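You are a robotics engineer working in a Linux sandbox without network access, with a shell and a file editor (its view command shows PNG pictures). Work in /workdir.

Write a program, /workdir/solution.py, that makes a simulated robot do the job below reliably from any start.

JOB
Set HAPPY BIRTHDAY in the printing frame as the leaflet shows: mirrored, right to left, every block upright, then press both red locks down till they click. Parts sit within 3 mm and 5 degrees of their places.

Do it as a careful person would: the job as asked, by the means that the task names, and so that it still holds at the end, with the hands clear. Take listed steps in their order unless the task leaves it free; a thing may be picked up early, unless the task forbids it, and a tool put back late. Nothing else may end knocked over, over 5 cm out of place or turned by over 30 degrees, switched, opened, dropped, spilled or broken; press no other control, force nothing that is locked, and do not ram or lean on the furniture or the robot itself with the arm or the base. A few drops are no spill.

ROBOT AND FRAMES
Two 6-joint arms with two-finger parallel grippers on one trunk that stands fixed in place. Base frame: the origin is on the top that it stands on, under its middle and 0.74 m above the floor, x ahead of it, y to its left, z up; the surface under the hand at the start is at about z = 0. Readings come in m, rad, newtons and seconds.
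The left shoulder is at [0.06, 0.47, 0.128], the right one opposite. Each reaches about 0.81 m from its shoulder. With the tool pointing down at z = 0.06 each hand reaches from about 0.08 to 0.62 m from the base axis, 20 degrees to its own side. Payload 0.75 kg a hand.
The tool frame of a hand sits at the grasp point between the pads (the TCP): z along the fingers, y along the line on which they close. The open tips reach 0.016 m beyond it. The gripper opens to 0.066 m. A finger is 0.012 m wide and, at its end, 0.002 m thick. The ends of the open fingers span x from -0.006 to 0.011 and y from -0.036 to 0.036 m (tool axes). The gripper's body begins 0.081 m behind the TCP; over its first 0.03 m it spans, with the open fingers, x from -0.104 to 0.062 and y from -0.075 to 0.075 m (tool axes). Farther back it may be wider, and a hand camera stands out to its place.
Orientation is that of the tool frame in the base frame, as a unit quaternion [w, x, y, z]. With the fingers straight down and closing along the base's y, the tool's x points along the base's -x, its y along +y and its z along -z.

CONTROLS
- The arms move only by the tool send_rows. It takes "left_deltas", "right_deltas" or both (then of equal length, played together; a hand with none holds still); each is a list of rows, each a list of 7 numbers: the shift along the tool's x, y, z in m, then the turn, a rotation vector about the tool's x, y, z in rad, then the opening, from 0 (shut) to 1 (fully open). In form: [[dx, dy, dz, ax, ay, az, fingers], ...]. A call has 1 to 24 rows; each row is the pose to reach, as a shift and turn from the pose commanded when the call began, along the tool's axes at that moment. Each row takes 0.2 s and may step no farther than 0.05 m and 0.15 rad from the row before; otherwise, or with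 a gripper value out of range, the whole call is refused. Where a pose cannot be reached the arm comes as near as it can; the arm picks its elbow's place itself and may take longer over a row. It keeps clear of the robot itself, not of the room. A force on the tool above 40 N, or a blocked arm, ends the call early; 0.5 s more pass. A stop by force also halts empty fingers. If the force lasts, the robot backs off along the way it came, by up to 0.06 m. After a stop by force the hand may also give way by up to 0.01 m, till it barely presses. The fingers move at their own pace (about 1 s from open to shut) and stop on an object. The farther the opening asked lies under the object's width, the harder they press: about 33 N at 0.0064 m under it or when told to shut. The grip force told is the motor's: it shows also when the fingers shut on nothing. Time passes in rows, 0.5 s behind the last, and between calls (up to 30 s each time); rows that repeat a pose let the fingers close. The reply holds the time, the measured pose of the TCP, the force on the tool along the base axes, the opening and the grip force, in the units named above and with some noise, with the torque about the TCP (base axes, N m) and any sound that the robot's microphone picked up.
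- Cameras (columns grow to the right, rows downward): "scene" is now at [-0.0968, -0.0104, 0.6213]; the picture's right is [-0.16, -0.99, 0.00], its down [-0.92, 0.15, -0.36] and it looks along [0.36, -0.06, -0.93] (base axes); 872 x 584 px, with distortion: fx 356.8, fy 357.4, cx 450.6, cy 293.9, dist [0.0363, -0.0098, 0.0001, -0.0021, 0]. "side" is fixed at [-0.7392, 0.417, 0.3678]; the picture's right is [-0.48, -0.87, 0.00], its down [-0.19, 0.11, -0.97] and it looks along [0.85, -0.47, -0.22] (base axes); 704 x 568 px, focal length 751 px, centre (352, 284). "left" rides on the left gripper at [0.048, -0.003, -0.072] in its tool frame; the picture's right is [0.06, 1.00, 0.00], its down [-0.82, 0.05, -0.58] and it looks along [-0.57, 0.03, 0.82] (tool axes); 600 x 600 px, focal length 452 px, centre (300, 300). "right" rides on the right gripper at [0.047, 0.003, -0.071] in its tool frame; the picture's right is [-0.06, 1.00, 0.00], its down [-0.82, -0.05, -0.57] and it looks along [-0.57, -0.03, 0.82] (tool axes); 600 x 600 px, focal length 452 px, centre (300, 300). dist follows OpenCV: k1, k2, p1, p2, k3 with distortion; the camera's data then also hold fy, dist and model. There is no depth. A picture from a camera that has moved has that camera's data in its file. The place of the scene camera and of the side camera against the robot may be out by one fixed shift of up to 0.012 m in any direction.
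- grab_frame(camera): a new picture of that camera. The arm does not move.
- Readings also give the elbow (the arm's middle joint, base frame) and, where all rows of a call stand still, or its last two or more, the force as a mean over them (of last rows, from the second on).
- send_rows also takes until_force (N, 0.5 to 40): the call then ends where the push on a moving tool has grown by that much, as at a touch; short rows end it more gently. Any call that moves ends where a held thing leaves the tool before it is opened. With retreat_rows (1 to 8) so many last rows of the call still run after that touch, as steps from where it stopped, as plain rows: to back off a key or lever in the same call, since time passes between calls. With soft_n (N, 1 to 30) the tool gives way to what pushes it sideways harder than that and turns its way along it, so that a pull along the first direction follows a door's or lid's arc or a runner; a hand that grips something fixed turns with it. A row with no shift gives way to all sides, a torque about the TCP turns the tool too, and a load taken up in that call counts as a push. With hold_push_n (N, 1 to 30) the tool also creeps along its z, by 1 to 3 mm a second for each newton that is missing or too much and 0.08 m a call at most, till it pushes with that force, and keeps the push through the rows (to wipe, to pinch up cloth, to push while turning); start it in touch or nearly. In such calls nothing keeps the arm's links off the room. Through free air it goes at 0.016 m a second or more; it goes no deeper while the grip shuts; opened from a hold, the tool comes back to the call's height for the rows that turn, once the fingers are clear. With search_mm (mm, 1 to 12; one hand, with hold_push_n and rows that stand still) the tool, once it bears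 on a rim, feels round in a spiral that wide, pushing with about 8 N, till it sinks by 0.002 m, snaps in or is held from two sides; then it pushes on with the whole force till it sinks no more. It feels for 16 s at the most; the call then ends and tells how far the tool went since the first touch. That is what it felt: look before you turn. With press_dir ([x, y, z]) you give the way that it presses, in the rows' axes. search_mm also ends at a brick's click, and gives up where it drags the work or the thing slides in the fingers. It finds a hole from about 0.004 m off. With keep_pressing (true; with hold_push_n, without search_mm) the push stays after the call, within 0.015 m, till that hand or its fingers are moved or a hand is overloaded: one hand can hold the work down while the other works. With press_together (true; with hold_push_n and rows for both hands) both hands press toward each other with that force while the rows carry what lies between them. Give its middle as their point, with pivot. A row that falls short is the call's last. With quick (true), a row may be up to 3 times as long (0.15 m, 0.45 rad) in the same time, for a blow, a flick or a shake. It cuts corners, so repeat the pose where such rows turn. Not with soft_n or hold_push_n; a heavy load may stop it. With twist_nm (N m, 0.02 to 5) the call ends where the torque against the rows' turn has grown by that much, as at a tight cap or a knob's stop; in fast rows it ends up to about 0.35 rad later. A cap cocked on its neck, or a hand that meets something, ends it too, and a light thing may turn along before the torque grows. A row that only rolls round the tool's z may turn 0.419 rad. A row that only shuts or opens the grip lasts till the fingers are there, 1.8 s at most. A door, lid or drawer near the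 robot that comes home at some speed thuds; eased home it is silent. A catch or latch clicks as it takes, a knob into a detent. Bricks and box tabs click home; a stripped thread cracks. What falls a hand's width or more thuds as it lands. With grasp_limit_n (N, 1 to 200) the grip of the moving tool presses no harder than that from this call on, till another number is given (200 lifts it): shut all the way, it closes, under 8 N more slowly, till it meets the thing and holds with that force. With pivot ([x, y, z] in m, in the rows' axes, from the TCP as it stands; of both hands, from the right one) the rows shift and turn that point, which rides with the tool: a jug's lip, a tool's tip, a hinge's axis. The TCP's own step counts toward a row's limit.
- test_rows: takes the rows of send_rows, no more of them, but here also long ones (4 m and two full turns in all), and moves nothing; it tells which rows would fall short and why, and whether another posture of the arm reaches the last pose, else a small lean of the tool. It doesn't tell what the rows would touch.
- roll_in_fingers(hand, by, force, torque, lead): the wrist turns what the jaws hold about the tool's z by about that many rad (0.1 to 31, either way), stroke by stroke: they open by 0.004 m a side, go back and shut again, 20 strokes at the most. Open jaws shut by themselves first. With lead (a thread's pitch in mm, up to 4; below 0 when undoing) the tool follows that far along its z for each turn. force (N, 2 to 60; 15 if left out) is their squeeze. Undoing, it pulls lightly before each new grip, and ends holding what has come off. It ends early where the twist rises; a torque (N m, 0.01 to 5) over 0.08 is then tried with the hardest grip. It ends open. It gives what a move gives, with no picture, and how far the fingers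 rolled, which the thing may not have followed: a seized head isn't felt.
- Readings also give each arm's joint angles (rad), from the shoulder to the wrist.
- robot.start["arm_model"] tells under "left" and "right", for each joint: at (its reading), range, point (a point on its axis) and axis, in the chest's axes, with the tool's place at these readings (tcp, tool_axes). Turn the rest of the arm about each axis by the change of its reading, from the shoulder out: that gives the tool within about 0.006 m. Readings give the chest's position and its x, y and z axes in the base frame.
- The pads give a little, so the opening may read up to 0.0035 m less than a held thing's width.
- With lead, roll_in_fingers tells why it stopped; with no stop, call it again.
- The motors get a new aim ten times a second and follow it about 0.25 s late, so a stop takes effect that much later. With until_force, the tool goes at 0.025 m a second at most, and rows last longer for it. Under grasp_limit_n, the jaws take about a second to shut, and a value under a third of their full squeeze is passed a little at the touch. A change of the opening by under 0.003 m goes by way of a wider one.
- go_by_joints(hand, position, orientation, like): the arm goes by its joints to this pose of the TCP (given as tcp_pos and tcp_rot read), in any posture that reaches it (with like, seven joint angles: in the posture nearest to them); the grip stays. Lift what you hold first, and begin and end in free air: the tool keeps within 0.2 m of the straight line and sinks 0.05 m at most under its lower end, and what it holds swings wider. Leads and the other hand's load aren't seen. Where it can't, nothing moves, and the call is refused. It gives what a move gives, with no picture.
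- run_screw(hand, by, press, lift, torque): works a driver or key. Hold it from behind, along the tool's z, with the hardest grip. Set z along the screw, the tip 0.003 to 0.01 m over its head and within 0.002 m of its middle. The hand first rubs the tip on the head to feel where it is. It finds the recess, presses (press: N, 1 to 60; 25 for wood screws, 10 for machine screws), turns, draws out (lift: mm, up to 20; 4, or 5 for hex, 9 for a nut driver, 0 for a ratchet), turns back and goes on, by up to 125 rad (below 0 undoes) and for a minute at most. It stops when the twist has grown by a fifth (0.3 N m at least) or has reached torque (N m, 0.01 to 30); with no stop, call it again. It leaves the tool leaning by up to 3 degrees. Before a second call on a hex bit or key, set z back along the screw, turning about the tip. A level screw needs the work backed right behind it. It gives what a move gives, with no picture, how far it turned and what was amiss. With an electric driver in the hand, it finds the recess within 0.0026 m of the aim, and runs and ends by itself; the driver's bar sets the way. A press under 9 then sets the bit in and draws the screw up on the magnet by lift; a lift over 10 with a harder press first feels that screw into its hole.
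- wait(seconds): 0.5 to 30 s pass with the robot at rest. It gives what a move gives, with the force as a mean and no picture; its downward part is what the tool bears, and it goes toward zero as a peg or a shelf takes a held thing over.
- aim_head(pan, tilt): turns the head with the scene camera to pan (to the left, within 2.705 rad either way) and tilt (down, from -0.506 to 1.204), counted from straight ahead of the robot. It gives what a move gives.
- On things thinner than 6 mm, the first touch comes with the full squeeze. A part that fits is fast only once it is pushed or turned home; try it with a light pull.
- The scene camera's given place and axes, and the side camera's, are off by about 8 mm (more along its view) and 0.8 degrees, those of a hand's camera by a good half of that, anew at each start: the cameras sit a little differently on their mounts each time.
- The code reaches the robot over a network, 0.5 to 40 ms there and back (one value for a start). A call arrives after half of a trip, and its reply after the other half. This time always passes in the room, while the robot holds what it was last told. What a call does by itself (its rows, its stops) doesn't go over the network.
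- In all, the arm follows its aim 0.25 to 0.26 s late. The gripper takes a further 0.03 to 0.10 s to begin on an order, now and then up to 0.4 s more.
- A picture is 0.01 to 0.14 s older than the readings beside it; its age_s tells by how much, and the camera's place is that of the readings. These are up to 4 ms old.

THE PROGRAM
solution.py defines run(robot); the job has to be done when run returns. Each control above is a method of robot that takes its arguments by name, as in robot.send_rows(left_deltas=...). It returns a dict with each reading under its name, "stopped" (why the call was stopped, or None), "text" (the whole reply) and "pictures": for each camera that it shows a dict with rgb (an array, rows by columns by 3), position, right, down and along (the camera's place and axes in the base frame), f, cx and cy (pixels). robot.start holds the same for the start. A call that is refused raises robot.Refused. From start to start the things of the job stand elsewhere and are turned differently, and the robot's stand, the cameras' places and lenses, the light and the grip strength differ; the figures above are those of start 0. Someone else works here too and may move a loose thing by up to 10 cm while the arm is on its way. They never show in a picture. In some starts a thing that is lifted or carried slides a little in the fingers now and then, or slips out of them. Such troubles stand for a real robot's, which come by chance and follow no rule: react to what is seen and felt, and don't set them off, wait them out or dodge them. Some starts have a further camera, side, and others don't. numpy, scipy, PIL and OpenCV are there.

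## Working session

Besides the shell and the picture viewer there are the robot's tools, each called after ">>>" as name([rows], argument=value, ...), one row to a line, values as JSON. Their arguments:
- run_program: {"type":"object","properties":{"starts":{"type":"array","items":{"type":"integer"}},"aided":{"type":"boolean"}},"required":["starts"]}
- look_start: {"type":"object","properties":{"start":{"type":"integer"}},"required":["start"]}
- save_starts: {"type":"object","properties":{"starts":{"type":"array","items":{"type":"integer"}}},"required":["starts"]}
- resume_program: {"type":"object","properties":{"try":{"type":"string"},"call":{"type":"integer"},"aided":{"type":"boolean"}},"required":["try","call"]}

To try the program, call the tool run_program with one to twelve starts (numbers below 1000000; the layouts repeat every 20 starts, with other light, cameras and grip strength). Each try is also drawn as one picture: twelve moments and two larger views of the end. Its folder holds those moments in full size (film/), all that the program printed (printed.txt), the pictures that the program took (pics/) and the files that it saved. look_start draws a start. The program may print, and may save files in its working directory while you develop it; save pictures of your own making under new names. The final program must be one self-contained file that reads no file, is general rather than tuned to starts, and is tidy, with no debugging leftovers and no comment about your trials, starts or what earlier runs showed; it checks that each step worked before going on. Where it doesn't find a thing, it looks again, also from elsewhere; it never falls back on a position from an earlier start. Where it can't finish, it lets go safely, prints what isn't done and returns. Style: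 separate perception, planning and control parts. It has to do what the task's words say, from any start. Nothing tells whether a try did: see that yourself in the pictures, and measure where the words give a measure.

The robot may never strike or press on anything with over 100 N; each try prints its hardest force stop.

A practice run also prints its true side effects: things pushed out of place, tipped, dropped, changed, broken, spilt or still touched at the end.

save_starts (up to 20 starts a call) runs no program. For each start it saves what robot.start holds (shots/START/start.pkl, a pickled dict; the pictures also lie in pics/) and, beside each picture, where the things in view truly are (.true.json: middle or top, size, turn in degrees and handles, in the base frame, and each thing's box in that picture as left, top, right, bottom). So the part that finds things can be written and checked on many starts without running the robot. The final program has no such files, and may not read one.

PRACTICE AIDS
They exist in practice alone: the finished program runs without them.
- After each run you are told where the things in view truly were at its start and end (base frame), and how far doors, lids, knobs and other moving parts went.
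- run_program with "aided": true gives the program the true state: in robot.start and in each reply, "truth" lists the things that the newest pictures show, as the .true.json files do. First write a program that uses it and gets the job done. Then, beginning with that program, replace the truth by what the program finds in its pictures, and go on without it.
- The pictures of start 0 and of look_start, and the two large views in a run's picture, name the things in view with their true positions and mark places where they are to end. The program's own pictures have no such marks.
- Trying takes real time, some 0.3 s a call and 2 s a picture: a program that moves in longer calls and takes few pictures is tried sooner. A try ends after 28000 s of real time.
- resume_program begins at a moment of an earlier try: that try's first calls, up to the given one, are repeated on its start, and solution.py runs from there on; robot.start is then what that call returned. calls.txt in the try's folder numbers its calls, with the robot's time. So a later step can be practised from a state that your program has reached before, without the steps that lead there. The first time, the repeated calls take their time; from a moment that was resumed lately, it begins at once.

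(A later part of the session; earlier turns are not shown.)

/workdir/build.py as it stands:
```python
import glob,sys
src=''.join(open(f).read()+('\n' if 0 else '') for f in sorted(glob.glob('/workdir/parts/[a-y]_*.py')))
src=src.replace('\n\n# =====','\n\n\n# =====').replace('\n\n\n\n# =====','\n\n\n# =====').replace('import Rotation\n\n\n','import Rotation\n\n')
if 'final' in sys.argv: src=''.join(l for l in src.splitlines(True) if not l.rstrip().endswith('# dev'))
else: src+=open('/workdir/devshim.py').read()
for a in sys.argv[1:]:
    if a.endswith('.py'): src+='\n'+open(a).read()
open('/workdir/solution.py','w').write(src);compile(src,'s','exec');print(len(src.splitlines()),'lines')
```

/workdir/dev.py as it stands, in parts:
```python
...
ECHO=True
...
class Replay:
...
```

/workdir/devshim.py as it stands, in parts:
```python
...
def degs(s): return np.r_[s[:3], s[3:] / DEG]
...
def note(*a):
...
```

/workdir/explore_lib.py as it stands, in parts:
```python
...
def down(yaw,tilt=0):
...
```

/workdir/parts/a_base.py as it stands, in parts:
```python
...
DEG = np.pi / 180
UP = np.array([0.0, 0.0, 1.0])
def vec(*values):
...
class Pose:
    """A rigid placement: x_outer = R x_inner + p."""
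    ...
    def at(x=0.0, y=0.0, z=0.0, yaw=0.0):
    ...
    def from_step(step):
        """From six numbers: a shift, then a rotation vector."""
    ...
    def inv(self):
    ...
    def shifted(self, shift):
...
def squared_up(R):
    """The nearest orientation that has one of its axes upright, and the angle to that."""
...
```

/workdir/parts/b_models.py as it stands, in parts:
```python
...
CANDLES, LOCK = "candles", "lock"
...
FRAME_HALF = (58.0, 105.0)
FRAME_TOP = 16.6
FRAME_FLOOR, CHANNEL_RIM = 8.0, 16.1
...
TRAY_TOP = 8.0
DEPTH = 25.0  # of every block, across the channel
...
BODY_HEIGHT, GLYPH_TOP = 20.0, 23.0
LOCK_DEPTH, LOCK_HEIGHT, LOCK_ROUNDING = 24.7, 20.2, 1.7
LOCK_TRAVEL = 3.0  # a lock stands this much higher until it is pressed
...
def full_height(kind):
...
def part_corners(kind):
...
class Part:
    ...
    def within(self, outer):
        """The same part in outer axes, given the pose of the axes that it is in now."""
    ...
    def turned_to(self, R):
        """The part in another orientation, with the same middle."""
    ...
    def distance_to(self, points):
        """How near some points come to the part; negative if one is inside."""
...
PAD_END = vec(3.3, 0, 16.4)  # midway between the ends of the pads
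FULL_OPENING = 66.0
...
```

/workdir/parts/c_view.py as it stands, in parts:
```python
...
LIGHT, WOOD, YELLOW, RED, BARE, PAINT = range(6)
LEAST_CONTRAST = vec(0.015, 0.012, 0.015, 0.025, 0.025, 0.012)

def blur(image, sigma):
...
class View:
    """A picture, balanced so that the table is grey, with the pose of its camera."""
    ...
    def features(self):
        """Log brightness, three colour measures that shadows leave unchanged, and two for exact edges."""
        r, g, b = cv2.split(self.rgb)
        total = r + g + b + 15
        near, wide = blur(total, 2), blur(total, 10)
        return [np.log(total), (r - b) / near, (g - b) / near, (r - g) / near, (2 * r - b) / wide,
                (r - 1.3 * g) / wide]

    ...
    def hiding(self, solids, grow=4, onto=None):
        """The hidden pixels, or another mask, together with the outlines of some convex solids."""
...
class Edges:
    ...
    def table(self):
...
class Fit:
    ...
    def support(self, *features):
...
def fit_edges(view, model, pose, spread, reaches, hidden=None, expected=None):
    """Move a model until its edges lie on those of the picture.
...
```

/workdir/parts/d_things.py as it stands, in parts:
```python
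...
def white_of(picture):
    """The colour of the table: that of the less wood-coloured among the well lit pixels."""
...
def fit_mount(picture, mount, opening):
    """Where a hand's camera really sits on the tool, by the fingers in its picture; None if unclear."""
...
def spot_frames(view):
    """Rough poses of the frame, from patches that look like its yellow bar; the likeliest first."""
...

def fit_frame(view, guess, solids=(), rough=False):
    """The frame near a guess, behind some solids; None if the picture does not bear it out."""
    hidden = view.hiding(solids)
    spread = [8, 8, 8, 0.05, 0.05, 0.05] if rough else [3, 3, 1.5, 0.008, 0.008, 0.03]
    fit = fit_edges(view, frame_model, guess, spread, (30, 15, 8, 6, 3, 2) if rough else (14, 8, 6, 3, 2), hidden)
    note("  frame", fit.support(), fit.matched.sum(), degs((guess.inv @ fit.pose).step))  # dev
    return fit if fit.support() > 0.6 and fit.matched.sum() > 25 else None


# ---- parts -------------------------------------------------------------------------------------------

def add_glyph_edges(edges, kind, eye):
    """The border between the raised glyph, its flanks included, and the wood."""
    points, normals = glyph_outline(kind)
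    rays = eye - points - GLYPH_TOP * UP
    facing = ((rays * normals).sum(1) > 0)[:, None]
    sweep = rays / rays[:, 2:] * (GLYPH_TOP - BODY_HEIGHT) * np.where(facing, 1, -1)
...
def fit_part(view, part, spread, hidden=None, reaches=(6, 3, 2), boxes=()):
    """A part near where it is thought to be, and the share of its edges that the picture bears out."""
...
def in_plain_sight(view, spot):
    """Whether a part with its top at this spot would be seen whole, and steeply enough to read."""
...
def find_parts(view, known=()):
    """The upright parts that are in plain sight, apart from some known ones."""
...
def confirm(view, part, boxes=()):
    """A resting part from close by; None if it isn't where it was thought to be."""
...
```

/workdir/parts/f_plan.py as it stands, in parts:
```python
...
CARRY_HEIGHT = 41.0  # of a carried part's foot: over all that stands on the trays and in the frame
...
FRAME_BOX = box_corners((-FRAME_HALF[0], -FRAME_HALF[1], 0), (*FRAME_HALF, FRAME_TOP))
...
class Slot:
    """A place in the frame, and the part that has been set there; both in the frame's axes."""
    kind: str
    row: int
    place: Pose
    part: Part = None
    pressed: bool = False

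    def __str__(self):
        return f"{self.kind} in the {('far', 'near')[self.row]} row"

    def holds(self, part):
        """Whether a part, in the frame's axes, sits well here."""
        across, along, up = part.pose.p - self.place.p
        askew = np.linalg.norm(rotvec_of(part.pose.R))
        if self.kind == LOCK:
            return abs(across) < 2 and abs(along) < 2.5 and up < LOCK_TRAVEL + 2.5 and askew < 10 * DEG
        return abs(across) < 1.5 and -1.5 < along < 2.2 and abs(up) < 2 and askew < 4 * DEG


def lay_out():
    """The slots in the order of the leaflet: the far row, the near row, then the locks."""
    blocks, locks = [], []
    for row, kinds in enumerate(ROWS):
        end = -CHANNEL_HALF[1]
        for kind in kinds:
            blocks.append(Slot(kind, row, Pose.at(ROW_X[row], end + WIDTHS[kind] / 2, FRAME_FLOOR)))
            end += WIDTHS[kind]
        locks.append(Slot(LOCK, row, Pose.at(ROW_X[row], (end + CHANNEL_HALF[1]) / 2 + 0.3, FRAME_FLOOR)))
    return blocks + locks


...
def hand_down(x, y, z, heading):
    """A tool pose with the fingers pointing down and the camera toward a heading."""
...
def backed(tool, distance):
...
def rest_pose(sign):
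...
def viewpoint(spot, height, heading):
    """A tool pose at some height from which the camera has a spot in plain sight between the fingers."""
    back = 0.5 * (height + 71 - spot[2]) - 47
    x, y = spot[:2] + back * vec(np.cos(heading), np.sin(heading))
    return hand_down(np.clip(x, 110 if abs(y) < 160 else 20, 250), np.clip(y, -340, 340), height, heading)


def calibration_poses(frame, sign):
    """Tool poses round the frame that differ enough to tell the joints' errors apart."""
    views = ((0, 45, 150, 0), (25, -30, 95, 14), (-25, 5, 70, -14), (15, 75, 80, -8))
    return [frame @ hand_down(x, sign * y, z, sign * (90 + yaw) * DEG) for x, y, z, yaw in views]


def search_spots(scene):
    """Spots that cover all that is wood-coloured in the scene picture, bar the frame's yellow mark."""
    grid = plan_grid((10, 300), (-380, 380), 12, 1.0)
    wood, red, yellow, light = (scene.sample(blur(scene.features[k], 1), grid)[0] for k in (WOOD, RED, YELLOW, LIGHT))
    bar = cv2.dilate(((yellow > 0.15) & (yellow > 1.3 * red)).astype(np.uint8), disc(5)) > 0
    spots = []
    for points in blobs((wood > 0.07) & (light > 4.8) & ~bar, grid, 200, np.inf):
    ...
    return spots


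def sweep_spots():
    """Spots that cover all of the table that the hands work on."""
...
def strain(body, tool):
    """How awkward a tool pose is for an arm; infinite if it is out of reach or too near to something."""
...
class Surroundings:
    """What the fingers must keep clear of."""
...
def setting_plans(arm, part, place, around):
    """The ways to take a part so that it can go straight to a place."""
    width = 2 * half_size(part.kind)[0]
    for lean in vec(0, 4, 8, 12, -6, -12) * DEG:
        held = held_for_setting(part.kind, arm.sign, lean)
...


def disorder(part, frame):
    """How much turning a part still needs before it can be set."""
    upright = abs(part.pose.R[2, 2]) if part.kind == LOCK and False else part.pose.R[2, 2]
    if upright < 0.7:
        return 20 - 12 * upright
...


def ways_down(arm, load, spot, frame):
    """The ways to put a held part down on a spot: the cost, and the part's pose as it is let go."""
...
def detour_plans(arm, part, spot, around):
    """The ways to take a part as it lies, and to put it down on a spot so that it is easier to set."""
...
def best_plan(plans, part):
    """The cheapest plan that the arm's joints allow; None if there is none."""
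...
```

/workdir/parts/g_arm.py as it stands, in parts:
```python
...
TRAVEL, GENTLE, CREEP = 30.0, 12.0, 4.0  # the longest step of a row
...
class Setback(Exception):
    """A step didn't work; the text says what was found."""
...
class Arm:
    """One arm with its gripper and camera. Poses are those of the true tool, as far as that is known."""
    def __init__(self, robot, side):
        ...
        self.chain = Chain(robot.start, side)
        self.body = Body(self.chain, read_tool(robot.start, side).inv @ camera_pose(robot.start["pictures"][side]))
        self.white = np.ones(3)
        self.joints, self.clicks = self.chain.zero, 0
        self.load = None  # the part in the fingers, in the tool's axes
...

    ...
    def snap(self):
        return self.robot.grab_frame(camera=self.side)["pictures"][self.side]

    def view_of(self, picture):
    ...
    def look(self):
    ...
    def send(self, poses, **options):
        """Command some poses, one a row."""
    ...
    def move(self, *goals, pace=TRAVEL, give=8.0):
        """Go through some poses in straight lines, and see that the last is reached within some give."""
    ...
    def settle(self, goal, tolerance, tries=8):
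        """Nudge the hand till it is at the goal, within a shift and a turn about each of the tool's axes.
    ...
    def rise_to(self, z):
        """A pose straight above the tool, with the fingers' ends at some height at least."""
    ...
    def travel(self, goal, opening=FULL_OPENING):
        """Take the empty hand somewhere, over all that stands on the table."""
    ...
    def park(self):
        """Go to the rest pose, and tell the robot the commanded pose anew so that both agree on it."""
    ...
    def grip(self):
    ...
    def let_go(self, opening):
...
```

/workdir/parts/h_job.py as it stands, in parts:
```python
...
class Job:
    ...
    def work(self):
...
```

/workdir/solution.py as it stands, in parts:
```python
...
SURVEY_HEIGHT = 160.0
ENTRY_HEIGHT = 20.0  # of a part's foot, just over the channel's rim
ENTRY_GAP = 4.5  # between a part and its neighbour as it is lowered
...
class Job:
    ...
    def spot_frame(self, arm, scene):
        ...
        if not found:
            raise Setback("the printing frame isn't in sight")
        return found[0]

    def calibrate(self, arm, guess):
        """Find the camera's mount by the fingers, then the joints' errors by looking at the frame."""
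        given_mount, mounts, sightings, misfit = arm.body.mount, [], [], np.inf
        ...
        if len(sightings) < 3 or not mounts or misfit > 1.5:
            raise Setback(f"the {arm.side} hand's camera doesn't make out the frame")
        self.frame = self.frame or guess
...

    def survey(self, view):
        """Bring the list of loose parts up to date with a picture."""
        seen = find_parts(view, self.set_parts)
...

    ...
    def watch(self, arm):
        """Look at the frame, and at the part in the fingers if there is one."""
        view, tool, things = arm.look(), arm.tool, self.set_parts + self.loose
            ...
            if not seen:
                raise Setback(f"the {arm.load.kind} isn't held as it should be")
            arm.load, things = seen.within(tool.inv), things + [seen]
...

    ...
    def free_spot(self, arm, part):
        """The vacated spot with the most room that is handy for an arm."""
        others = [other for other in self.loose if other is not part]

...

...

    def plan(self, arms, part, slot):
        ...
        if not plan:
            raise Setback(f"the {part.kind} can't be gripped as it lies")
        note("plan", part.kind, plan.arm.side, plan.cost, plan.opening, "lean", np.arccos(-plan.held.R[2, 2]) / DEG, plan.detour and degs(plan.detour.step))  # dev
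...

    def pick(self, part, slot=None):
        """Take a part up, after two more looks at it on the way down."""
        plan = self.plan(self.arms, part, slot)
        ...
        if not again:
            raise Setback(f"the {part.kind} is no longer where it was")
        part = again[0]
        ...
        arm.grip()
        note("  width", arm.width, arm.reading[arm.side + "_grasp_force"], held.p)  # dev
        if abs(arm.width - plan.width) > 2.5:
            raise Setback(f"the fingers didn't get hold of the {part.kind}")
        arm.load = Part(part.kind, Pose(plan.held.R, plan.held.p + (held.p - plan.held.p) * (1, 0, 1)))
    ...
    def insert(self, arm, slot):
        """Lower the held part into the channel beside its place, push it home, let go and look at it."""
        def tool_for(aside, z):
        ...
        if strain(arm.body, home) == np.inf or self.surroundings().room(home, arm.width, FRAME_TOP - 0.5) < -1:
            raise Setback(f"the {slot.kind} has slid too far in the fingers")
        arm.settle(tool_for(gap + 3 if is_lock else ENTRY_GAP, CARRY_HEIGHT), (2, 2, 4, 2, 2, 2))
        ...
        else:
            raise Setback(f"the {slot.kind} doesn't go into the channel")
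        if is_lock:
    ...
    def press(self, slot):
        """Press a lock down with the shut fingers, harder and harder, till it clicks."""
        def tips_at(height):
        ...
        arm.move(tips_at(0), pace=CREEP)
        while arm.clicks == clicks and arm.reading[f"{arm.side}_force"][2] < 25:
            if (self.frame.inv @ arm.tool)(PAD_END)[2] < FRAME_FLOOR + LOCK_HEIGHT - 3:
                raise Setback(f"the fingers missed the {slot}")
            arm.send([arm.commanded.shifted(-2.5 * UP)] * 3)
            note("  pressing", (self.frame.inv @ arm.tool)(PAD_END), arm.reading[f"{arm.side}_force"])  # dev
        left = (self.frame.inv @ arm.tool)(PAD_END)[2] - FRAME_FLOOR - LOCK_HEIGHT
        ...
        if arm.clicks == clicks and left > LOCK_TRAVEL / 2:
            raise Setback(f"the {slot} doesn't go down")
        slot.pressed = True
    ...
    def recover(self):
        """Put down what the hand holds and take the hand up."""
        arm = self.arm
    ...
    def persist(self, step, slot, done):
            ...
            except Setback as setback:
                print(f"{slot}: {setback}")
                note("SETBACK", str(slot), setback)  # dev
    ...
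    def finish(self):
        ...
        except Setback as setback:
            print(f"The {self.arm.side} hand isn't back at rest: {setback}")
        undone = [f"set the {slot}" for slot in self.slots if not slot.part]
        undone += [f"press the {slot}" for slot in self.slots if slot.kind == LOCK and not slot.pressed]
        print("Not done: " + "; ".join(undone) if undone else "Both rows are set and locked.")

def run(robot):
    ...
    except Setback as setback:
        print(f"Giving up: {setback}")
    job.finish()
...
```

View /workdir/v/a.png

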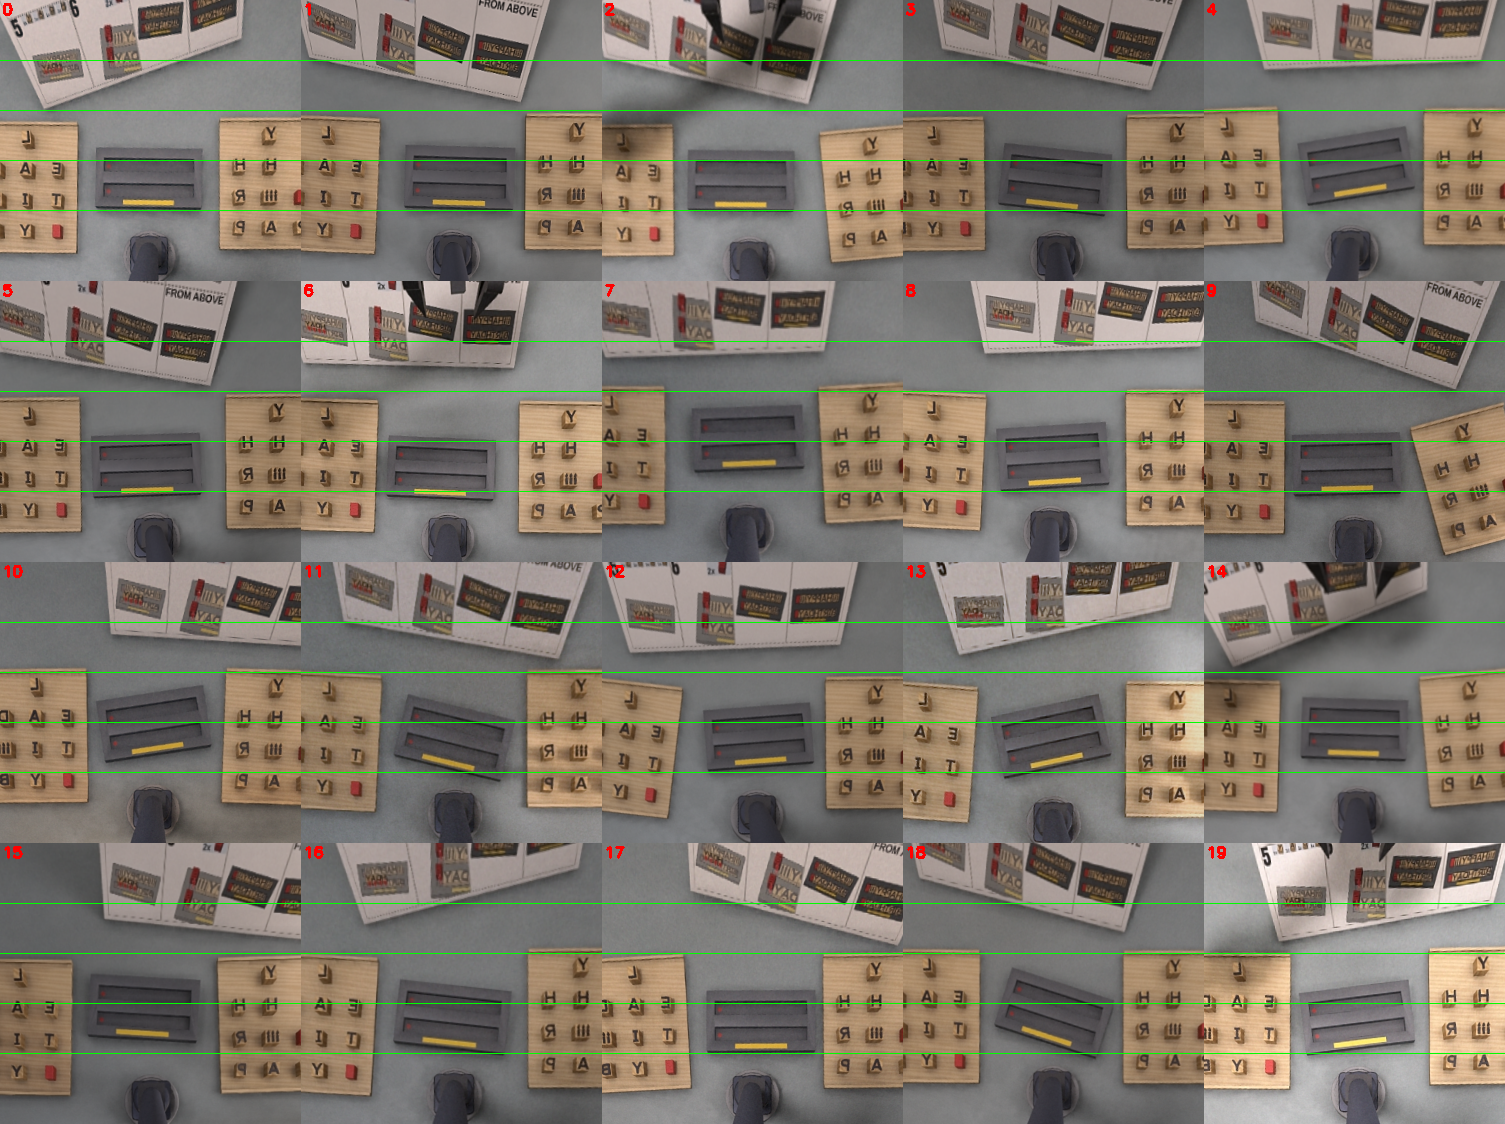

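```bash
cd /workdir && cat > t36.py <<'E'
exec(open('dev.py').read());ECHO=False
data=[]
_fh=fit_held
def fit_held(view,part,tool,frame):
    r=_fh(view,part,tool,frame)
    data.append((run,R.k,part.kind,view.rgb.astype(np.float16),view.pose.R,view.pose.p,view.focal,view.centre,view.hidden,part.pose.R,part.pose.p,tool.R,tool.p,frame.R,frame.p))
    return r
for run in sys.argv[1:]:
    R=Replay(run);R.count=0;job=Job(R)
    try:job.work()
    except End:pass
    pickle.dump(data,open(f'held_{run}.pkl','wb'));print(run,len(data));data=[]
E
(python3 t36.py 012_start1 & python3 t36.py 012_start4 012_start7; wait) 2>&1 | tail
cat > t37.py <<'E'
exec(open('dev.py').read());ECHO=False
D=sum([pickle.load(open(f,'rb')) for f in sorted(glob.glob('held_*.pkl'))],[])
def mk(d):
    run,k,kind,rgb,R,p,f,c,h,PR,Pp,TR,Tp,FR,Fp=d
    v=View.__new__(View);v.rgb=rgb.astype(np.float32);v.pose=Pose(R,p);v.focal=f;v.centre=c;v.distortion=None;v.hidden=h
    return v,Part(kind,Pose(PR,Pp)),Pose(TR,Tp),Pose(FR,Fp)
if __name__=='__main__':
  V=[mk(d) for d in D if d[2]!=LOCK]
  for a,thr in((.5,.025),(.5,.012),(.65,.012),(.75,.012),(.75,.008),(.85,.01),(1,.01)):
    S=[];St=[];LEAST_CONTRAST[BARE]=thr
    for v,part,tool,fr in V:
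        r,g,b=cv2.split(v.rgb);v.features[BARE]=2*(r-a*b)/blur(r+g+b+15,10)
        p,s=fit_part(v,part,np.r_[.7,2,2,.06,.02,.02],0*v.hidden,reaches=(14,8,4,2));S.append(s);St.append(degs((part.pose.inv@p.pose).step))
    print(a,thr,np.percentile(S,[0,3,10,50]),np.mean(St,0),np.std(St,0))
E
python3 t37.py
```

```text
B in the near row: the B isn't held as it should be
012_start1 35
012_start4 34
Y in the near row: the Y is no longer where it was
012_start7 34
0.5 0.025 [0.53 0.66 0.77 0.94] [0.01 0.04 0.28 0.01 0.03 0.  ] [0.07 0.44 0.57 0.57 0.12 0.12]
0.5 0.012 [0.61 0.72 0.8  0.94] [ 0.    0.03  0.27 -0.01  0.03  0.01] [0.06 0.43 0.57 0.55 0.12 0.13]
0.65 0.012 [0.62 0.73 0.83 0.94] [ 0.01  0.05  0.27  0.01  0.03 -0.  ] [0.07 0.43 0.56 0.56 0.12 0.12]
0.75 0.012 [0.68 0.76 0.84 0.94] [ 0.01  0.07  0.26  0.03  0.03 -0.01] [0.07 0.44 0.55 0.57 0.13 0.13]
0.75 0.008 [0.68 0.76 0.84 0.94] [ 0.01  0.06  0.26  0.03  0.03 -0.01] [0.07 0.44 0.55 0.56 0.13 0.13]
0.85 0.01 [0.73 0.76 0.84 0.95] [ 0.01  0.09  0.25  0.06  0.03 -0.02] [0.07 0.45 0.56 0.58 0.13 0.16]
1 0.01 [0.76 0.8  0.86 0.97] [ 0.02  0.13  0.23  0.11  0.02 -0.03] [0.08 0.47 0.57 0.64 0.13 0.16]
```

```bash
cd /workdir && cp -r parts parts_v2 && python3 - <<'E'
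p='parts/c_view.py';s=open(p).read()
s=s.replace("(2 * r - b) / wide,","(2 * r - 1.7 * b) / wide,").replace("0.025, 0.025, 0.012)","0.025, 0.012, 0.012)");open(p,'w').write(s)

p='parts/d_things.py';s=open(p).read()
old=s[s.index('def fit_frame('):s.index('# ---- parts ---')]
new='''def fit_frame(view, guess, solids=(), rough=False):
    """The frame near a guess, behind some solids; None if the picture does not bear it out."""
    hidden = view.hiding(solids)
    spread = [8, 8, 8, 0.05, 0.05, 0.05] if rough else [3, 3, 1.5, 0.008, 0.008, 0.03]
    fit = fit_edges(view, frame_model, guess, spread, (30, 15, 8, 6, 3, 2) if rough else (14, 8, 6, 3, 2), hidden)
    note("  frame", fit.support(), fit.matched.sum(), degs((guess.inv @ fit.pose).step))  # dev
    return fit if fit.support() > 0.65 and fit.matched.sum() > (40 if rough else 15) else None


def find_frame(view, guesses=(), solids=()):
    """The frame, roughly where it is guessed or wherever else its bar shows; None if it isn't seen."""
    fits = (fit_frame(view, guess, solids, rough=True) for guess in [*guesses, *spot_frames(view)])
    return next((fit for fit in fits if fit), None)


'''
s=s.replace(old,new);open(p,'w').write(s)

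p='parts/f_plan.py';s=open(p).read()
s=s.replace('''    pressed: bool = False
''','''    pressed: bool = False
    tries: int = 0
''')
old=s[s.index('def calibration_poses('):s.index('def search_spots')]
new='''def calibration_pose(frame, sign, number):
    """A tool pose over the frame; any four in a row differ enough to tell the joints' errors apart."""
    x, y, z, yaw = ((0, 45, 150, 0), (25, -30, 95, 14), (-25, 5, 70, -14), (15, 75, 80, -8))[number % 4]
    middle = Pose.at(np.clip(frame.p[0], 145, 215), frame.p[1], 12 * (number // 4), np.clip(frame.yaw, -0.3, 0.3))
    return middle @ hand_down(x, sign * y, z, sign * (90 + yaw) * DEG)


'''
s=s.replace(old,new)
s=s.replace("vec(0, 4, 8, 12, -6, -12) * DEG","vec(0, 4, 8, 12, 16, 20, -6, -12) * DEG")
s=s.replace("np.clip(x, 110 if abs(y) < 160 else 20, 250)","np.clip(x, 120 if abs(y) < 160 else 20, 250)")
s=s.replace('''    upright = abs(part.pose.R[2, 2]) if part.kind == LOCK and False else part.pose.R[2, 2]
''','''    upright = part.pose.R[2, 2]
''')
s=s.replace('''def lay_out():''','''def on_frame(part, frame, margin=0.0):
    return (abs(frame.inv(part.middle)[:2]) < vec(*FRAME_HALF) + margin).all()


def lay_out():''')
open(p,'w').write(s)
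E
cat > parts/h_job.py <<'E'

# ======================================================================================================
# The job
# ======================================================================================================

SURVEY_HEIGHT = 160.0
ENTRY_HEIGHT = 20.0  # of a part's foot, just over the channel's rim
ENTRY_GAP = 4.5  # between a part and its neighbour as it is lowered
SNUG = 1.8  # how far a block is pushed on after it has met its neighbour
MOST_TRIES, MOST_SETBACKS = 12, 30  # for one slot; for the whole job


class Job:
    def __init__(self, robot):
        self.robot = robot
        self.arms = [Arm(robot, "left"), Arm(robot, "right")]
        self.arm = self.arms[0]  # the one at work; the other rests
        self.slots = lay_out()
        self.frame = None
        self.loose = []
        self.vacated = []  # where parts have stood: level spots to put one down on
        self.last_seen = {}  # by kind: where a part was when it was last handled

    @property
    def set_parts(self):
        return [slot.part.within(self.frame) for slot in self.slots if slot.part]

    def surroundings(self, but=None):
        return Surroundings(self.frame, self.set_parts + [part for part in self.loose if part is not but])

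    def use(self, arm):
        if arm is not self.arm:
            self.arm.park()
            self.arm = arm
        return arm

    def arm_for(self, spot):
        return self.use(self.arms[int(spot[1] < 0)] if abs(spot[1]) > 40 else self.arm)

    # ---- getting to know the table -------------------------------------------------------------------

    def scene(self):
        picture = self.robot.grab_frame(camera="scene")["pictures"]["scene"]
        return View(picture, white=white_of(picture))

    def prepare(self):
        for arm in self.arms:
            x, y, z = arm.tool.p
            arm.move(Pose(arm.tool.R, vec(200, arm.sign * max(330, abs(y)), max(z, 220))), give=30)
            arm.move(rest_pose(arm.sign), give=30)
            arm.park()
        scene = self.scene()
        spots, frames = search_spots(scene), spot_frames(scene)
        for arm in self.arms:
            self.calibrate(self.use(arm), self.frame or (frames[0] if frames else self.locate_frame(arm)))
            for spot in spots:
                if spot[1] * arm.sign > 0:
                    self.survey_from(spot)

    def locate_frame(self, arm, guesses=()):
        """The frame's pose, as a hand sees it from high over the middle of the table."""
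        for x, y in [guess.p[:2] for guess in guesses] + [(170, 0), (240, 0), (120, 0), (200, 60), (200, -60)]:
            arm.travel(viewpoint(vec(x, y, 0), SURVEY_HEIGHT, arm.heading))
            view = arm.look()
            fit = find_frame(view, guesses, [part.corners for part in self.set_parts])
            if fit:
                return Pose.at(*fit.pose.p[:2], 0, fit.pose.yaw)
        raise Setback("the printing frame isn't in sight")

    def calibrate(self, arm, frame):
        """Find the camera's mount by the fingers, then the joints' errors by looking at the frame."""
        given_mount, mounts, sightings = arm.body.mount, [], []
        for number in range(16):
            arm.travel(calibration_pose(frame, arm.sign, number))
            picture = arm.snap()
            mount = fit_mount(picture, given_mount, arm.width)
            if mount:
                mounts.append((given_mount.inv @ mount).step)
                arm.body.mount = given_mount @ Pose.from_step(np.median(mounts, 0))
            view = arm.view_of(picture)
            fit = find_frame(view, [frame] if sightings else [])
            if not fit:
                frame = self.locate_frame(arm) if number % 4 in (0, 3) else frame
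                continue
            if np.linalg.norm(fit.pose.p - frame.p) > 12:  # it has been moved, so the earlier sightings are void
                sightings = []
            sightings.append((arm.joints, view.pose.inv @ fit.pose, fit.information))
            body, seen, misfit = calibrate(arm.body, sightings)
            note("calib", len(sightings), len(mounts), body.offsets / DEG, body.flange.p, seen.p, seen.yaw / DEG, misfit)  # dev
            if misfit > 1.5:
                sightings = []
                continue
            arm.body, frame = body, seen
            if len(sightings) >= 4 and len(mounts) >= 2:
                if not self.frame or np.linalg.norm(self.frame.p - frame.p) > 15:
                    self.frame = frame
                arm.body.base = self.frame @ frame.inv
                return
        raise Setback(f"the {arm.side} hand's camera doesn't make out the frame")

    def survey(self, view):
        """Bring the list of loose parts up to date with a picture."""
        seen = find_parts(view, self.set_parts)
        kept = [old for old in self.loose if not in_plain_sight(view, old.pose(full_height(old.kind) * UP))
                and all(new.distance_to(old.middle[None]) > 3 for new in seen)]
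        self.loose = kept + seen

    def survey_from(self, spot):
        arm = self.arm_for(spot)
        arm.travel(viewpoint(spot, SURVEY_HEIGHT, arm.heading))
        self.survey(arm.look())

    def find(self, kind):
        """Search till every part of a kind that is still to be set is known."""
        def spots():
            if kind in self.last_seen:
                yield from (self.last_seen[kind] + vec(x, y, 0) for x, y in ((0, 0), (70, 0), (-70, 0), (0, 80), (0, -80)))
            self.arm.park()
            yield from sorted(search_spots(self.scene()), key=lambda spot: -spot[1] * self.arm.sign)
            yield from sweep_spots()

        search = spots()
        while sum(part.kind == kind for part in self.loose) < sum(s.kind == kind and not s.part for s in self.slots):
            spot = next(search, None)
            if spot is None:
                raise Setback(f"a {kind} is nowhere in sight")
            self.survey_from(spot)

    def watch(self, arm):
        """Look at the frame, and at the part in the fingers if there is one."""
        view, tool, things = arm.look(), arm.tool, self.set_parts + self.loose
        if arm.load:
            seen = fit_held(view, arm.load.within(tool), tool, self.frame)
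            if not seen:
                raise Setback(f"the {arm.load.kind} isn't held as it should be")
            arm.load, things = seen.within(tool.inv), things + [seen]
        fit = fit_frame(view, self.frame, [part.corners for part in things])
        if not fit:
            raise Setback("the frame doesn't show where it was")
        self.frame = fit.pose
        return view

    def sits_well(self, view, slot):
        """Measure the part in a slot anew, if the picture shows it; whether it is in its place."""
        neighbours = [other.part.within(self.frame) for other in self.slots if other.part and other is not slot]
        boxes = [(part.pose, part_corners(part.kind)) for part in neighbours if slot.kind == LOCK]
        foot = FRAME_FLOOR + (LOCK_TRAVEL if slot.kind == LOCK and not slot.pressed else 0)
        expected = Part(slot.kind, self.frame @ Pose.at(slot.place.p[0], slot.part.pose.p[1], foot))
        seen = confirm(view, expected, boxes + [(self.frame, FRAME_BOX)])
        note("SET", str(slot), seen and degs((slot.place.inv @ self.frame.inv @ seen.pose).step))  # dev
        if seen:
            slot.part = seen.within(self.frame.inv)
        return seen is not None and slot.holds(slot.part)

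    def inspect(self, slots):
        """Look at some filled slots, the doubtful ones twice.

        A part that doesn't sit well no longer counts as set, nor do those after it in its row.
        """
        for height, aslant in ((100, 0), (75, 15 * DEG)):
            for slot in slots:
                if slot in slots:
                    spot = self.frame(slot.place.p + vec(-slot.place.p[0] * 0.8, 0, GLYPH_TOP))
                    self.arm.travel(viewpoint(spot, height, self.arm.heading + self.frame.yaw / 2 + aslant))
                    view = self.watch(self.arm)
                    in_sight = [s for s in slots if in_plain_sight(view, self.frame(s.place(GLYPH_TOP * UP))) or s is slot]
                    slots = [s for s in slots if not (s in in_sight and self.sits_well(view, s))]
        for faulty in slots:
            row = [slot for slot in self.slots if slot.row == faulty.row and slot.part]
            if faulty in row and not any(slot.pressed for slot in row):
                print(f"The {faulty} doesn't sit right.")
                for slot in row[row.index(faulty):]:
                    self.loose.append(slot.part.within(self.frame))
                    slot.part = None
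        return not slots

    # ---- taking and setting a part -------------------------------------------------------------------

    def free_spot(self, arm, part):
        """The vacated spot with the most room that is handy for an arm."""
        others = [other for other in self.loose if other is not part]

        def merit(spot):
            room = min([other.distance_to(spot[None]) for other in others] + [60.0])
            return room - abs(np.linalg.norm((spot - arm.chain.points[1])[:2]) - 300) / 10

        return max(self.vacated or [np.r_[part.middle[:2], part.bottom]], key=merit)

    def plan(self, arms, part, slot):
        """Straight into the slot if there is one and a way, else by a detour over a free spot."""
        around, plan = self.surroundings(but=part), None
        if slot:
            place = self.frame @ slot.place
            plan = best_plan([plan for arm in arms for plan in setting_plans(arm, part, place, around)], part)
        if not plan:
            spots = {arm: self.free_spot(arm, part) for arm in arms}
            plan = best_plan([plan for arm in arms for plan in detour_plans(arm, part, spots[arm], around)], part)
        if not plan:
            raise Setback(f"the {part.kind} can't be gripped as it lies")
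        note("plan", part.kind, plan.arm.side, plan.cost, plan.opening, "lean", np.arccos(-plan.held.R[2, 2]) / DEG, plan.detour and degs(plan.detour.step))  # dev
        return plan

    def pick(self, part, slot):
        """Take a part up, after two more looks at it on the way down."""
        self.last_seen[part.kind] = part.middle
        plan = self.plan(self.arms, part, slot)
        arm = self.use(plan.arm)
        arm.travel(backed(part.pose @ plan.held.inv, 70))
        self.survey(arm.look())
        again = [new for new in self.loose if new.kind == part.kind and np.linalg.norm(new.middle - part.middle) < 15]
        if not again:
            raise Setback(f"the {part.kind} is no longer where it was")
        part = again[0]
        plan = self.plan([arm], part, slot)
        arm.opening = plan.opening
        arm.move(backed(part.pose @ plan.held.inv, 23))
        seen = confirm(arm.look(), part)
        self.loose.remove(part)
        if not seen:
            raise Setback(f"the {part.kind} is no longer where it was")
        resting, askew = squared_up(seen.pose.R)
        part = seen.turned_to(resting) if askew < 5 * DEG else seen
        grasp = part.pose @ plan.held.inv
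        side = (plan.opening - plan.width) / 2
        arm.settle(backed(grasp, 23), (2.5, side / 3, 4, 2, 2, 2))
        arm.move(grasp, pace=GENTLE, give=5)
        arm.settle(grasp, (1.2, 1.2, 0.9, 1.5, 1.5, 1.5))
        held = arm.tool.inv @ part.pose
        arm.grip()
        note("  width", arm.width, arm.reading[arm.side + "_grasp_force"], held.p)  # dev
        if abs(arm.width - plan.width) > 2.5:
            raise Setback(f"the fingers didn't get hold of the {part.kind}")
        arm.load = Part(part.kind, Pose(plan.held.R, plan.held.p + (held.p - plan.held.p) * (1, 0, 1)))
        if part.bottom < TRAY_TOP + 2.5 and part.pose.tilt < DEG and not on_frame(part, self.frame, 30):
            self.vacated.append(np.r_[part.middle[:2], part.bottom])
        self.lift(arm)
        return plan

    def lift(self, arm):
        bottom = arm.load.within(arm.tool).bottom
        arm.move(arm.tool.shifted(UP * max(CARRY_HEIGHT - bottom, 10 if bottom < 38 else 0)), pace=GENTLE)

    def put_down(self, arm, pose):
        part, width = Part(arm.load.kind, pose), arm.width
        tool = pose @ arm.load.pose.inv
        arm.move(tool.shifted(UP * (CARRY_HEIGHT - part.bottom)))
        arm.move(tool.shifted(6 * UP), pace=GENTLE)
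        arm.move(tool, pace=CREEP)
        arm.let_go(width + 10)
        resting = part.turned_to(squared_up(pose.R)[0])
        self.loose.append(resting.within(Pose.at(z=part.bottom - resting.bottom)))
        arm.move(backed(arm.tool, 35), pace=GENTLE)

    def insert(self, arm, slot):
        """Lower the held part into the channel beside its place, push it home, let go and look at it."""
        def tool_for(aside, z):
            return self.frame @ Pose.at(slot.place.p[0], slot.place.p[1] + aside, z) @ arm.load.pose.inv

        def foot():
            return arm.load.within(self.frame.inv @ arm.tool).pose.p - slot.place.p + FRAME_FLOOR * UP

        is_lock, clicks = slot.kind == LOCK, arm.clicks
        gap, gap_tolerance = (0.0, 0.55) if is_lock else (ENTRY_GAP - 1, 2.0)
        arm.move(tool_for(gap + 3 if is_lock else ENTRY_GAP, CARRY_HEIGHT))
        self.watch(arm)
        home = tool_for(0, FRAME_FLOOR)
        if strain(arm.body, home) == np.inf or self.surroundings().room(home, arm.width, FRAME_TOP - 0.5) < -1:
            raise Setback(f"the {slot.kind} has slid too far in the fingers")
        arm.settle(tool_for(gap + 3 if is_lock else ENTRY_GAP, CARRY_HEIGHT), (2, 2, 4, 2, 2, 2))
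        for _ in range(4):
            arm.move(tool_for(gap + 3 if is_lock else ENTRY_GAP, ENTRY_HEIGHT), pace=GENTLE)
            self.watch(arm)
            arm.settle(tool_for(gap, ENTRY_HEIGHT), (gap_tolerance, 0.45, 2.0, 1.0, 1.5, 0.6))
            aside = foot()[1]
            arm.move(tool_for(aside, 12.0), pace=CREEP)
            note("  entered", foot())  # dev
            if foot()[2] < 14.5:
                break
        else:
            raise Setback(f"the {slot.kind} doesn't go into the channel")
        if is_lock:
            arm.move(tool_for(0, FRAME_FLOOR + LOCK_TRAVEL), pace=CREEP)
        else:
            arm.move(tool_for(aside, FRAME_FLOOR + 0.8), tool_for(-SNUG, FRAME_FLOOR + 0.8), pace=CREEP)
        note("  home", foot(), arm.reading[arm.side + "_force"])  # dev
        slot.part, slot.pressed = arm.load.within(self.frame.inv @ arm.tool), is_lock and arm.clicks > clicks
        arm.let_go(DEPTH + 9)
        arm.move(arm.rise_to(58), pace=GENTLE)
        if not self.sits_well(self.watch(arm), slot):
            self.inspect([slot])

    def fill(self, slot):
        """Take one step toward filling a slot. What lies loose on the frame is cleared off it first."""
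        self.find(slot.kind)
        in_the_way = [part for part in self.loose if on_frame(part, self.frame)]
        if in_the_way:
            plan = self.pick(max(in_the_way, key=lambda part: part.middle[1] + 10 * (part.bottom > 12) * part.bottom), None)
        else:
            parts = [part for part in self.loose if part.kind == slot.kind]
            plan = self.pick(min(parts, key=lambda part: (part.pose.tilt < 0.2, part.middle[1])), slot)
        if plan.detour:
            self.put_down(plan.arm, plan.detour)
        else:
            self.insert(plan.arm, slot)

    def press(self, slot):
        """Press a lock down with the shut fingers, harder and harder, till it clicks."""
        def tips_at(height):
            tips = hand_down(*slot.part.pose.p[:2], FRAME_FLOOR + LOCK_HEIGHT + height, arm.heading)
            return self.frame @ tips @ Pose.at(*-PAD_END)

        def proud():
            return (self.frame.inv @ arm.tool)(PAD_END)[2] - FRAME_FLOOR - LOCK_HEIGHT

        arm = self.use(self.arms[0])
        arm.travel(tips_at(30))
        self.watch(arm)
        arm.opening = 0.0
        arm.move(tips_at(10), pace=CREEP)
        arm.settle(tips_at(10), (1, 1.5, 2, 2, 2, 2))
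        clicks = arm.clicks
        arm.move(tips_at(0), pace=CREEP)
        while arm.clicks == clicks and arm.reading[f"{arm.side}_force"][2] < 25:
            if proud() < -3:
                raise Setback(f"the fingers missed the {slot}")
            arm.send([arm.commanded.shifted(-2.5 * UP)] * 3)
            note("  pressing", (self.frame.inv @ arm.tool)(PAD_END), arm.reading[f"{arm.side}_force"])  # dev
        note("PRESSED", arm.clicks - clicks, proud())  # dev
        slot.pressed = arm.clicks > clicks or proud() < LOCK_TRAVEL / 3
        arm.move(tips_at(30), pace=GENTLE)
        if not slot.pressed:
            raise Setback(f"the {slot} doesn't go down")

    # ---- the whole of it -----------------------------------------------------------------------------

    def free_hand(self):
        """Put down what the hand holds and take the hand up."""
        arm = self.arm
        if arm.load:
            self.last_seen[arm.load.kind] = arm.load.within(arm.tool).middle
        if arm.load and arm.width > 8:
            self.lift(arm)
            spot = self.free_spot(arm, arm.load.within(arm.tool))
            self.put_down(arm, min(ways_down(arm, arm.load, spot, self.frame), key=lambda way: way[0])[1])
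        elif arm.opening == 0 and arm.width > 8:
            arm.let_go(min(arm.width + 9, FULL_OPENING))
        arm.load = None
        arm.move(arm.rise_to(60), pace=GENTLE, give=20)

    def take_stock(self):
        """See anew where the frame is, and that all in it sits well."""
        self.frame = self.locate_frame(self.arm, [self.frame])
        return self.inspect([slot for slot in self.slots if slot.part])

    def next_slot(self):
        """The first slot without its part, or else the first lock that isn't pressed."""
        empty = [slot for slot in self.slots if not slot.part]
        return next(iter(empty + [slot for slot in self.slots if slot.kind == LOCK and not slot.pressed]), None)

    def work(self):
        self.prepare()
        setbacks, shaken, inspected = 0, False, False
        while slot := self.next_slot():
            if slot.tries >= MOST_TRIES or setbacks >= MOST_SETBACKS:
                raise Setback(f"the {slot} doesn't work out")
            try:
                if shaken or slot.kind == LOCK and not inspected:
                    self.free_hand()
                    self.take_stock()
                    shaken, inspected = False, slot.kind == LOCK
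                else:
                    slot.tries += 1
                    (self.press if slot.part else self.fill)(slot)
            except Setback as setback:
                print(f"{slot}: {setback}")
                note("SETBACK", str(slot), setback)  # dev
                setbacks, shaken = setbacks + 1, True
        if not self.take_stock():
            print("The last look leaves a doubt whether all sits well.")

    def finish(self):
        try:
            self.free_hand()
            self.arm.park()
        except Setback as setback:
            print(f"The {self.arm.side} hand isn't back at rest: {setback}")
        undone = [f"set the {slot}" for slot in self.slots if not slot.part]
        undone += [f"press the {slot}" for slot in self.slots if slot.kind == LOCK and not slot.pressed]
        print("Not done: " + "; ".join(undone) if undone else "Both rows are set and locked.")


def run(robot):
    job = Job(robot)
    try:
        job.work()
    except Setback as setback:
        print(f"Giving up: {setback}")
    job.finish()
E
python3 - <<'E'
p='/workdir/parts/g_arm.py';s=open(p).read()
s=s.replace("        self.white = np.ones(3)\n","        self.white = None\n")
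s=s.replace('''        return self.robot.grab_frame(camera=self.side)["pictures"][self.side]
''','''        picture = self.robot.grab_frame(camera=self.side)["pictures"][self.side]
        if self.white is None:
            self.white = white_of(picture)
        return picture
''')
open(p,'w').write(s)
E
python3 build.py; python3 - <<'E'
exec(open('/workdir/dev.py').read())
R=Replay('012_start13');R.count=0;job=Job(R)
try:job.work()
except End:pass
E
```

```text
1714 lines
0:   frame 0.99 279 [0.9 1.4 4.0 -2.0 -1.8 0.3]
0: calib 1 1 [-0.0 0.1 0.2 1.8 1.7 -0.0] [-0.0 0.0 -0.0] [163.0 1.5 0.0] 11.66 0.00
0:   frame 0.97 164 [-0.5 0.4 -0.5 -0.2 -0.1 0.1]
0: calib 2 2 [-0.0 -0.2 0.7 1.9 1.6 -0.3] [-0.1 -0.3 0.1] [161.5 3.3 0.0] 11.42 0.13
0:   frame 0.04 11 [0.3 2.1 0.9 0.1 1.5 1.5]
0:   frame 0.90 133 [-0.1 0.6 0.9 0.2 0.3 0.0]
0: calib 1 3 [0.0 0.2 0.3 1.4 1.4 -0.0] [0.0 -0.0 -0.0] [223.6 11.2 0.0] 25.81 0.05Traceback (most recent call last):
  File "<stdin>", line 3, in <module>
  File "/workdir/parts/h_job.py", line 361, in work
    self.prepare()
    ~~~~~~~~~~~~^^
  File "/workdir/parts/h_job.py", line 55, in prepare
    self.calibrate(self.use(arm), self.frame or (frames[0] if frames else self.locate_frame(arm)))
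    ~~~~~~~~~~~~~~^^^^^^^^^^^^^^^^^^^^^^^^^^^^^^^^^^^^^^^^^^^^^^^^^^^^^^^^^^^^^^^^^^^^^^^^^^^^^^^^
  File "/workdir/parts/h_job.py", line 74, in calibrate
    arm.travel(calibration_pose(frame, arm.sign, number))
    ~~~~~~~~~~^^^^^^^^^^^^^^^^^^^^^^^^^^^^^^^^^^^^^^^^^^^
  File "/workdir/parts/g_arm.py", line 158, in travel
    self.move(goal)
    ~~~~~~~~~^^^^^^
  File "/workdir/parts/g_arm.py", line 127, in move
    raise Setback(f"something holds the {self.side} arm back")
Setback: something holds the left arm back
```

```bash
cd /workdir && for r in 011_start2 011_start15 012_start1 012_start4 012_start7; do grep calib runs/$r/notes.txt | sed -n '4p;8p' | cut -c1-150; done; cat > x4.py <<'E'
def _run(robot):
    job = Job(robot)
    for arm in job.arms:
        x, y, z = arm.tool.p
        arm.move(Pose(arm.tool.R, vec(200, arm.sign * max(330, abs(y)), max(z, 220))), give=30)
        arm.move(rest_pose(arm.sign), give=30); arm.park()
    for arm in job.arms:
      for op in (25, 66):
        for y in (-70, 0, 70):
            start = hand_down(160, y, 45, arm.heading)
            poses = [hand_down(x, y, 45, arm.heading) for x in range(160, 59, -10)]
            steps = [(arm.commanded.inv @ p).step for p in poses]
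            rows = [[*(s[:3] / 1000), *s[3:], op / 66] for s in steps]
            r = robot.test_rows(**{arm.side + "_deltas": [list(map(float, r)) for r in rows]})
            print(arm.side, op, y, r["text"][:260].replace("\n", " "))
E
python3 build.py x4.py
```

```text
19: calib 4 [0.0 0.1 -0.1 0.2 1.1 1.6] [-0.3 -0.6 -0.5] [162.3 13.8 0.0] -0.72 0.16
35: calib 4 [-0.0 0.7 -0.4 -4.1 0.4 3.8] [0.4 1.3 -0.7] [175.3 11.1 0.0] -1.52 0.83
19: calib 4 [-0.0 0.4 -0.2 0.4 -0.8 1.2] [-0.6 -0.0 0.5] [186.5 11.1 0.0] -3.92 0.65
35: calib 4 [-0.0 0.2 -0.1 0.1 -2.6 -3.6] [-0.4 0.2 -0.0] [193.1 12.3 0.0] -3.63 0.30
19: calib 4 [0.0 0.1 0.1 -3.2 -0.2 -2.3] [-0.6 0.1 0.3] [164.3 -7.6 0.0] -0.63 0.71
35: calib 4 [0.0 -0.3 0.3 1.7 0.0 2.2] [-0.6 0.7 -0.3] [149.2 -8.7 0.0] -1.14 0.34
19: calib 4 [0.0 -0.1 -0.0 -0.4 -1.6 -3.9] [-0.2 0.3 -0.1] [178.7 -7.9 0.0] 9.26 0.53
35: calib 4 [-0.0 -0.2 0.5 2.2 -0.8 4.2] [0.5 0.4 0.8] [165.6 -6.7 0.0] 9.93 0.42
19: calib 4 [0.0 -0.1 -0.1 1.2 -0.7 -3.5] [-0.3 -0.2 -0.1] [178.2 -8.7 0.0] 0.94 0.38
35: calib 4 [-0.0 0.2 -0.4 -2.9 0.0 -4.2] [-0.1 0.0 0.2] [188.0 -10.3 0.0] 0.30 0.15
1730 lines
```

>>> run_program(starts=[5], aided=true)

```text
start 5: the program ran to its end; ended at 21 s after 22 calls; force stops 0; side effects: none; picture: runs/013_start5/film.png
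truly, at the start (base frame, m): printing frame middle [0.147, 0.011, 0.009], turned -89.0 degrees; candle ornament block middle [0.123, -0.24, 0.02], turned -90.0 degrees; letter h block middle [0.183, -0.18, 0.02], turned -88.0 degrees; letter a block middle [0.18, 0.235, 0.02], turned -93.0 degrees; letter p block middle [0.063, -0.18, 0.02], turned -94.0 degrees; letter p block middle [0.063, -0.3, 0.02], turned -86.0 degrees; letter y block middle [0.243, -0.24, 0.02], turned -88.0 degrees; candle ornament block middle [0.12, 0.295, 0.02], turned -90.0 degrees; letter b block middle [0.06, 0.295, 0.02], turned -86.0 degrees; letter i block middle [0.12, 0.235, 0.02], turned -89.0 degrees; letter r block middle [0.123, -0.18, 0.02], turned -84.0 degrees; letter t block middle [0.12, 0.175, 0.02], turned -94.0 degrees; letter h block middle [0.183, -0.24, 0.02], turned -89.0 degrees; letter d block middle [0.18, 0.295, 0.02], turned -90.0 degrees; letter a block middle [0.063, -0.24, 0.02], turned -92.0 degrees; letter y block middle [0.06, 0.235, 0.02], turned -89.0 degrees
truly, at the end (base frame, m): printing frame middle [0.147, 0.011, 0.009], turned -89.0 degrees; candle ornament block middle [0.123, -0.24, 0.02], turned -90.0 degrees; letter h block middle [0.183, -0.18, 0.02], turned -88.0 degrees; letter a block middle [0.18, 0.235, 0.02], turned -93.0 degrees; letter p block middle [0.063, -0.18, 0.02], turned -94.0 degrees; letter p block middle [0.063, -0.3, 0.02], turned -86.0 degrees; letter y block middle [0.243, -0.24, 0.02], turned -88.0 degrees; candle ornament block middle [0.12, 0.295, 0.02], turned -90.0 degrees; letter b block middle [0.06, 0.295, 0.02], turned -86.0 degrees; letter i block middle [0.12, 0.235, 0.02], turned -89.0 degrees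; letter r block middle [0.123, -0.18, 0.02], turned -84.0 degrees; letter t block middle [0.12, 0.175, 0.02], turned -94.0 degrees; letter h block middle [0.183, -0.24, 0.02], turned -89.0 degrees; letter d block middle [0.18, 0.295, 0.02], turned -90.0 degrees; letter a block middle [0.063, -0.24, 0.02], turned -92.0 degrees; letter y block middle [0.06, 0.235, 0.02], turned -89.0 degrees
left 25 -70 every row is in reach
left 25 0 left hand would fall short: row 8, 9, 10, 11 (row 8: the arm would meet the robot's body; short by 0.007 m and 0.0 rad; no clear posture reaches the last pose from here)
left 25 70 every row is in reach
left 66 -70 every row is in reach
left 66 0 left hand would fall short: row 8, 9, 10, 11 (row 8: the arm would meet the robot's body; short by 0.007 m and 0.0 rad; no clear posture reaches the last pose from here)
left 66 70 every row is in reach
right 25 -70 every row is in reach
right 25 0 right hand would fall short: row 8, 9, 10, 11 (row 8: the arm would meet the robot's body; short by 0.007 m and 0.0 rad; no clear posture reaches the last pose from here)
right 25 70 every row is in reach
right 66 -70 every row is in reach
right 66 0 right hand would fall short: row 8, 9, 10, 11 (row 8: the arm would meet the robot's body; short by 0.007 m and 0.0 rad; no clear posture reaches the last pose from here)
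right 66 70 every row is in reach
```

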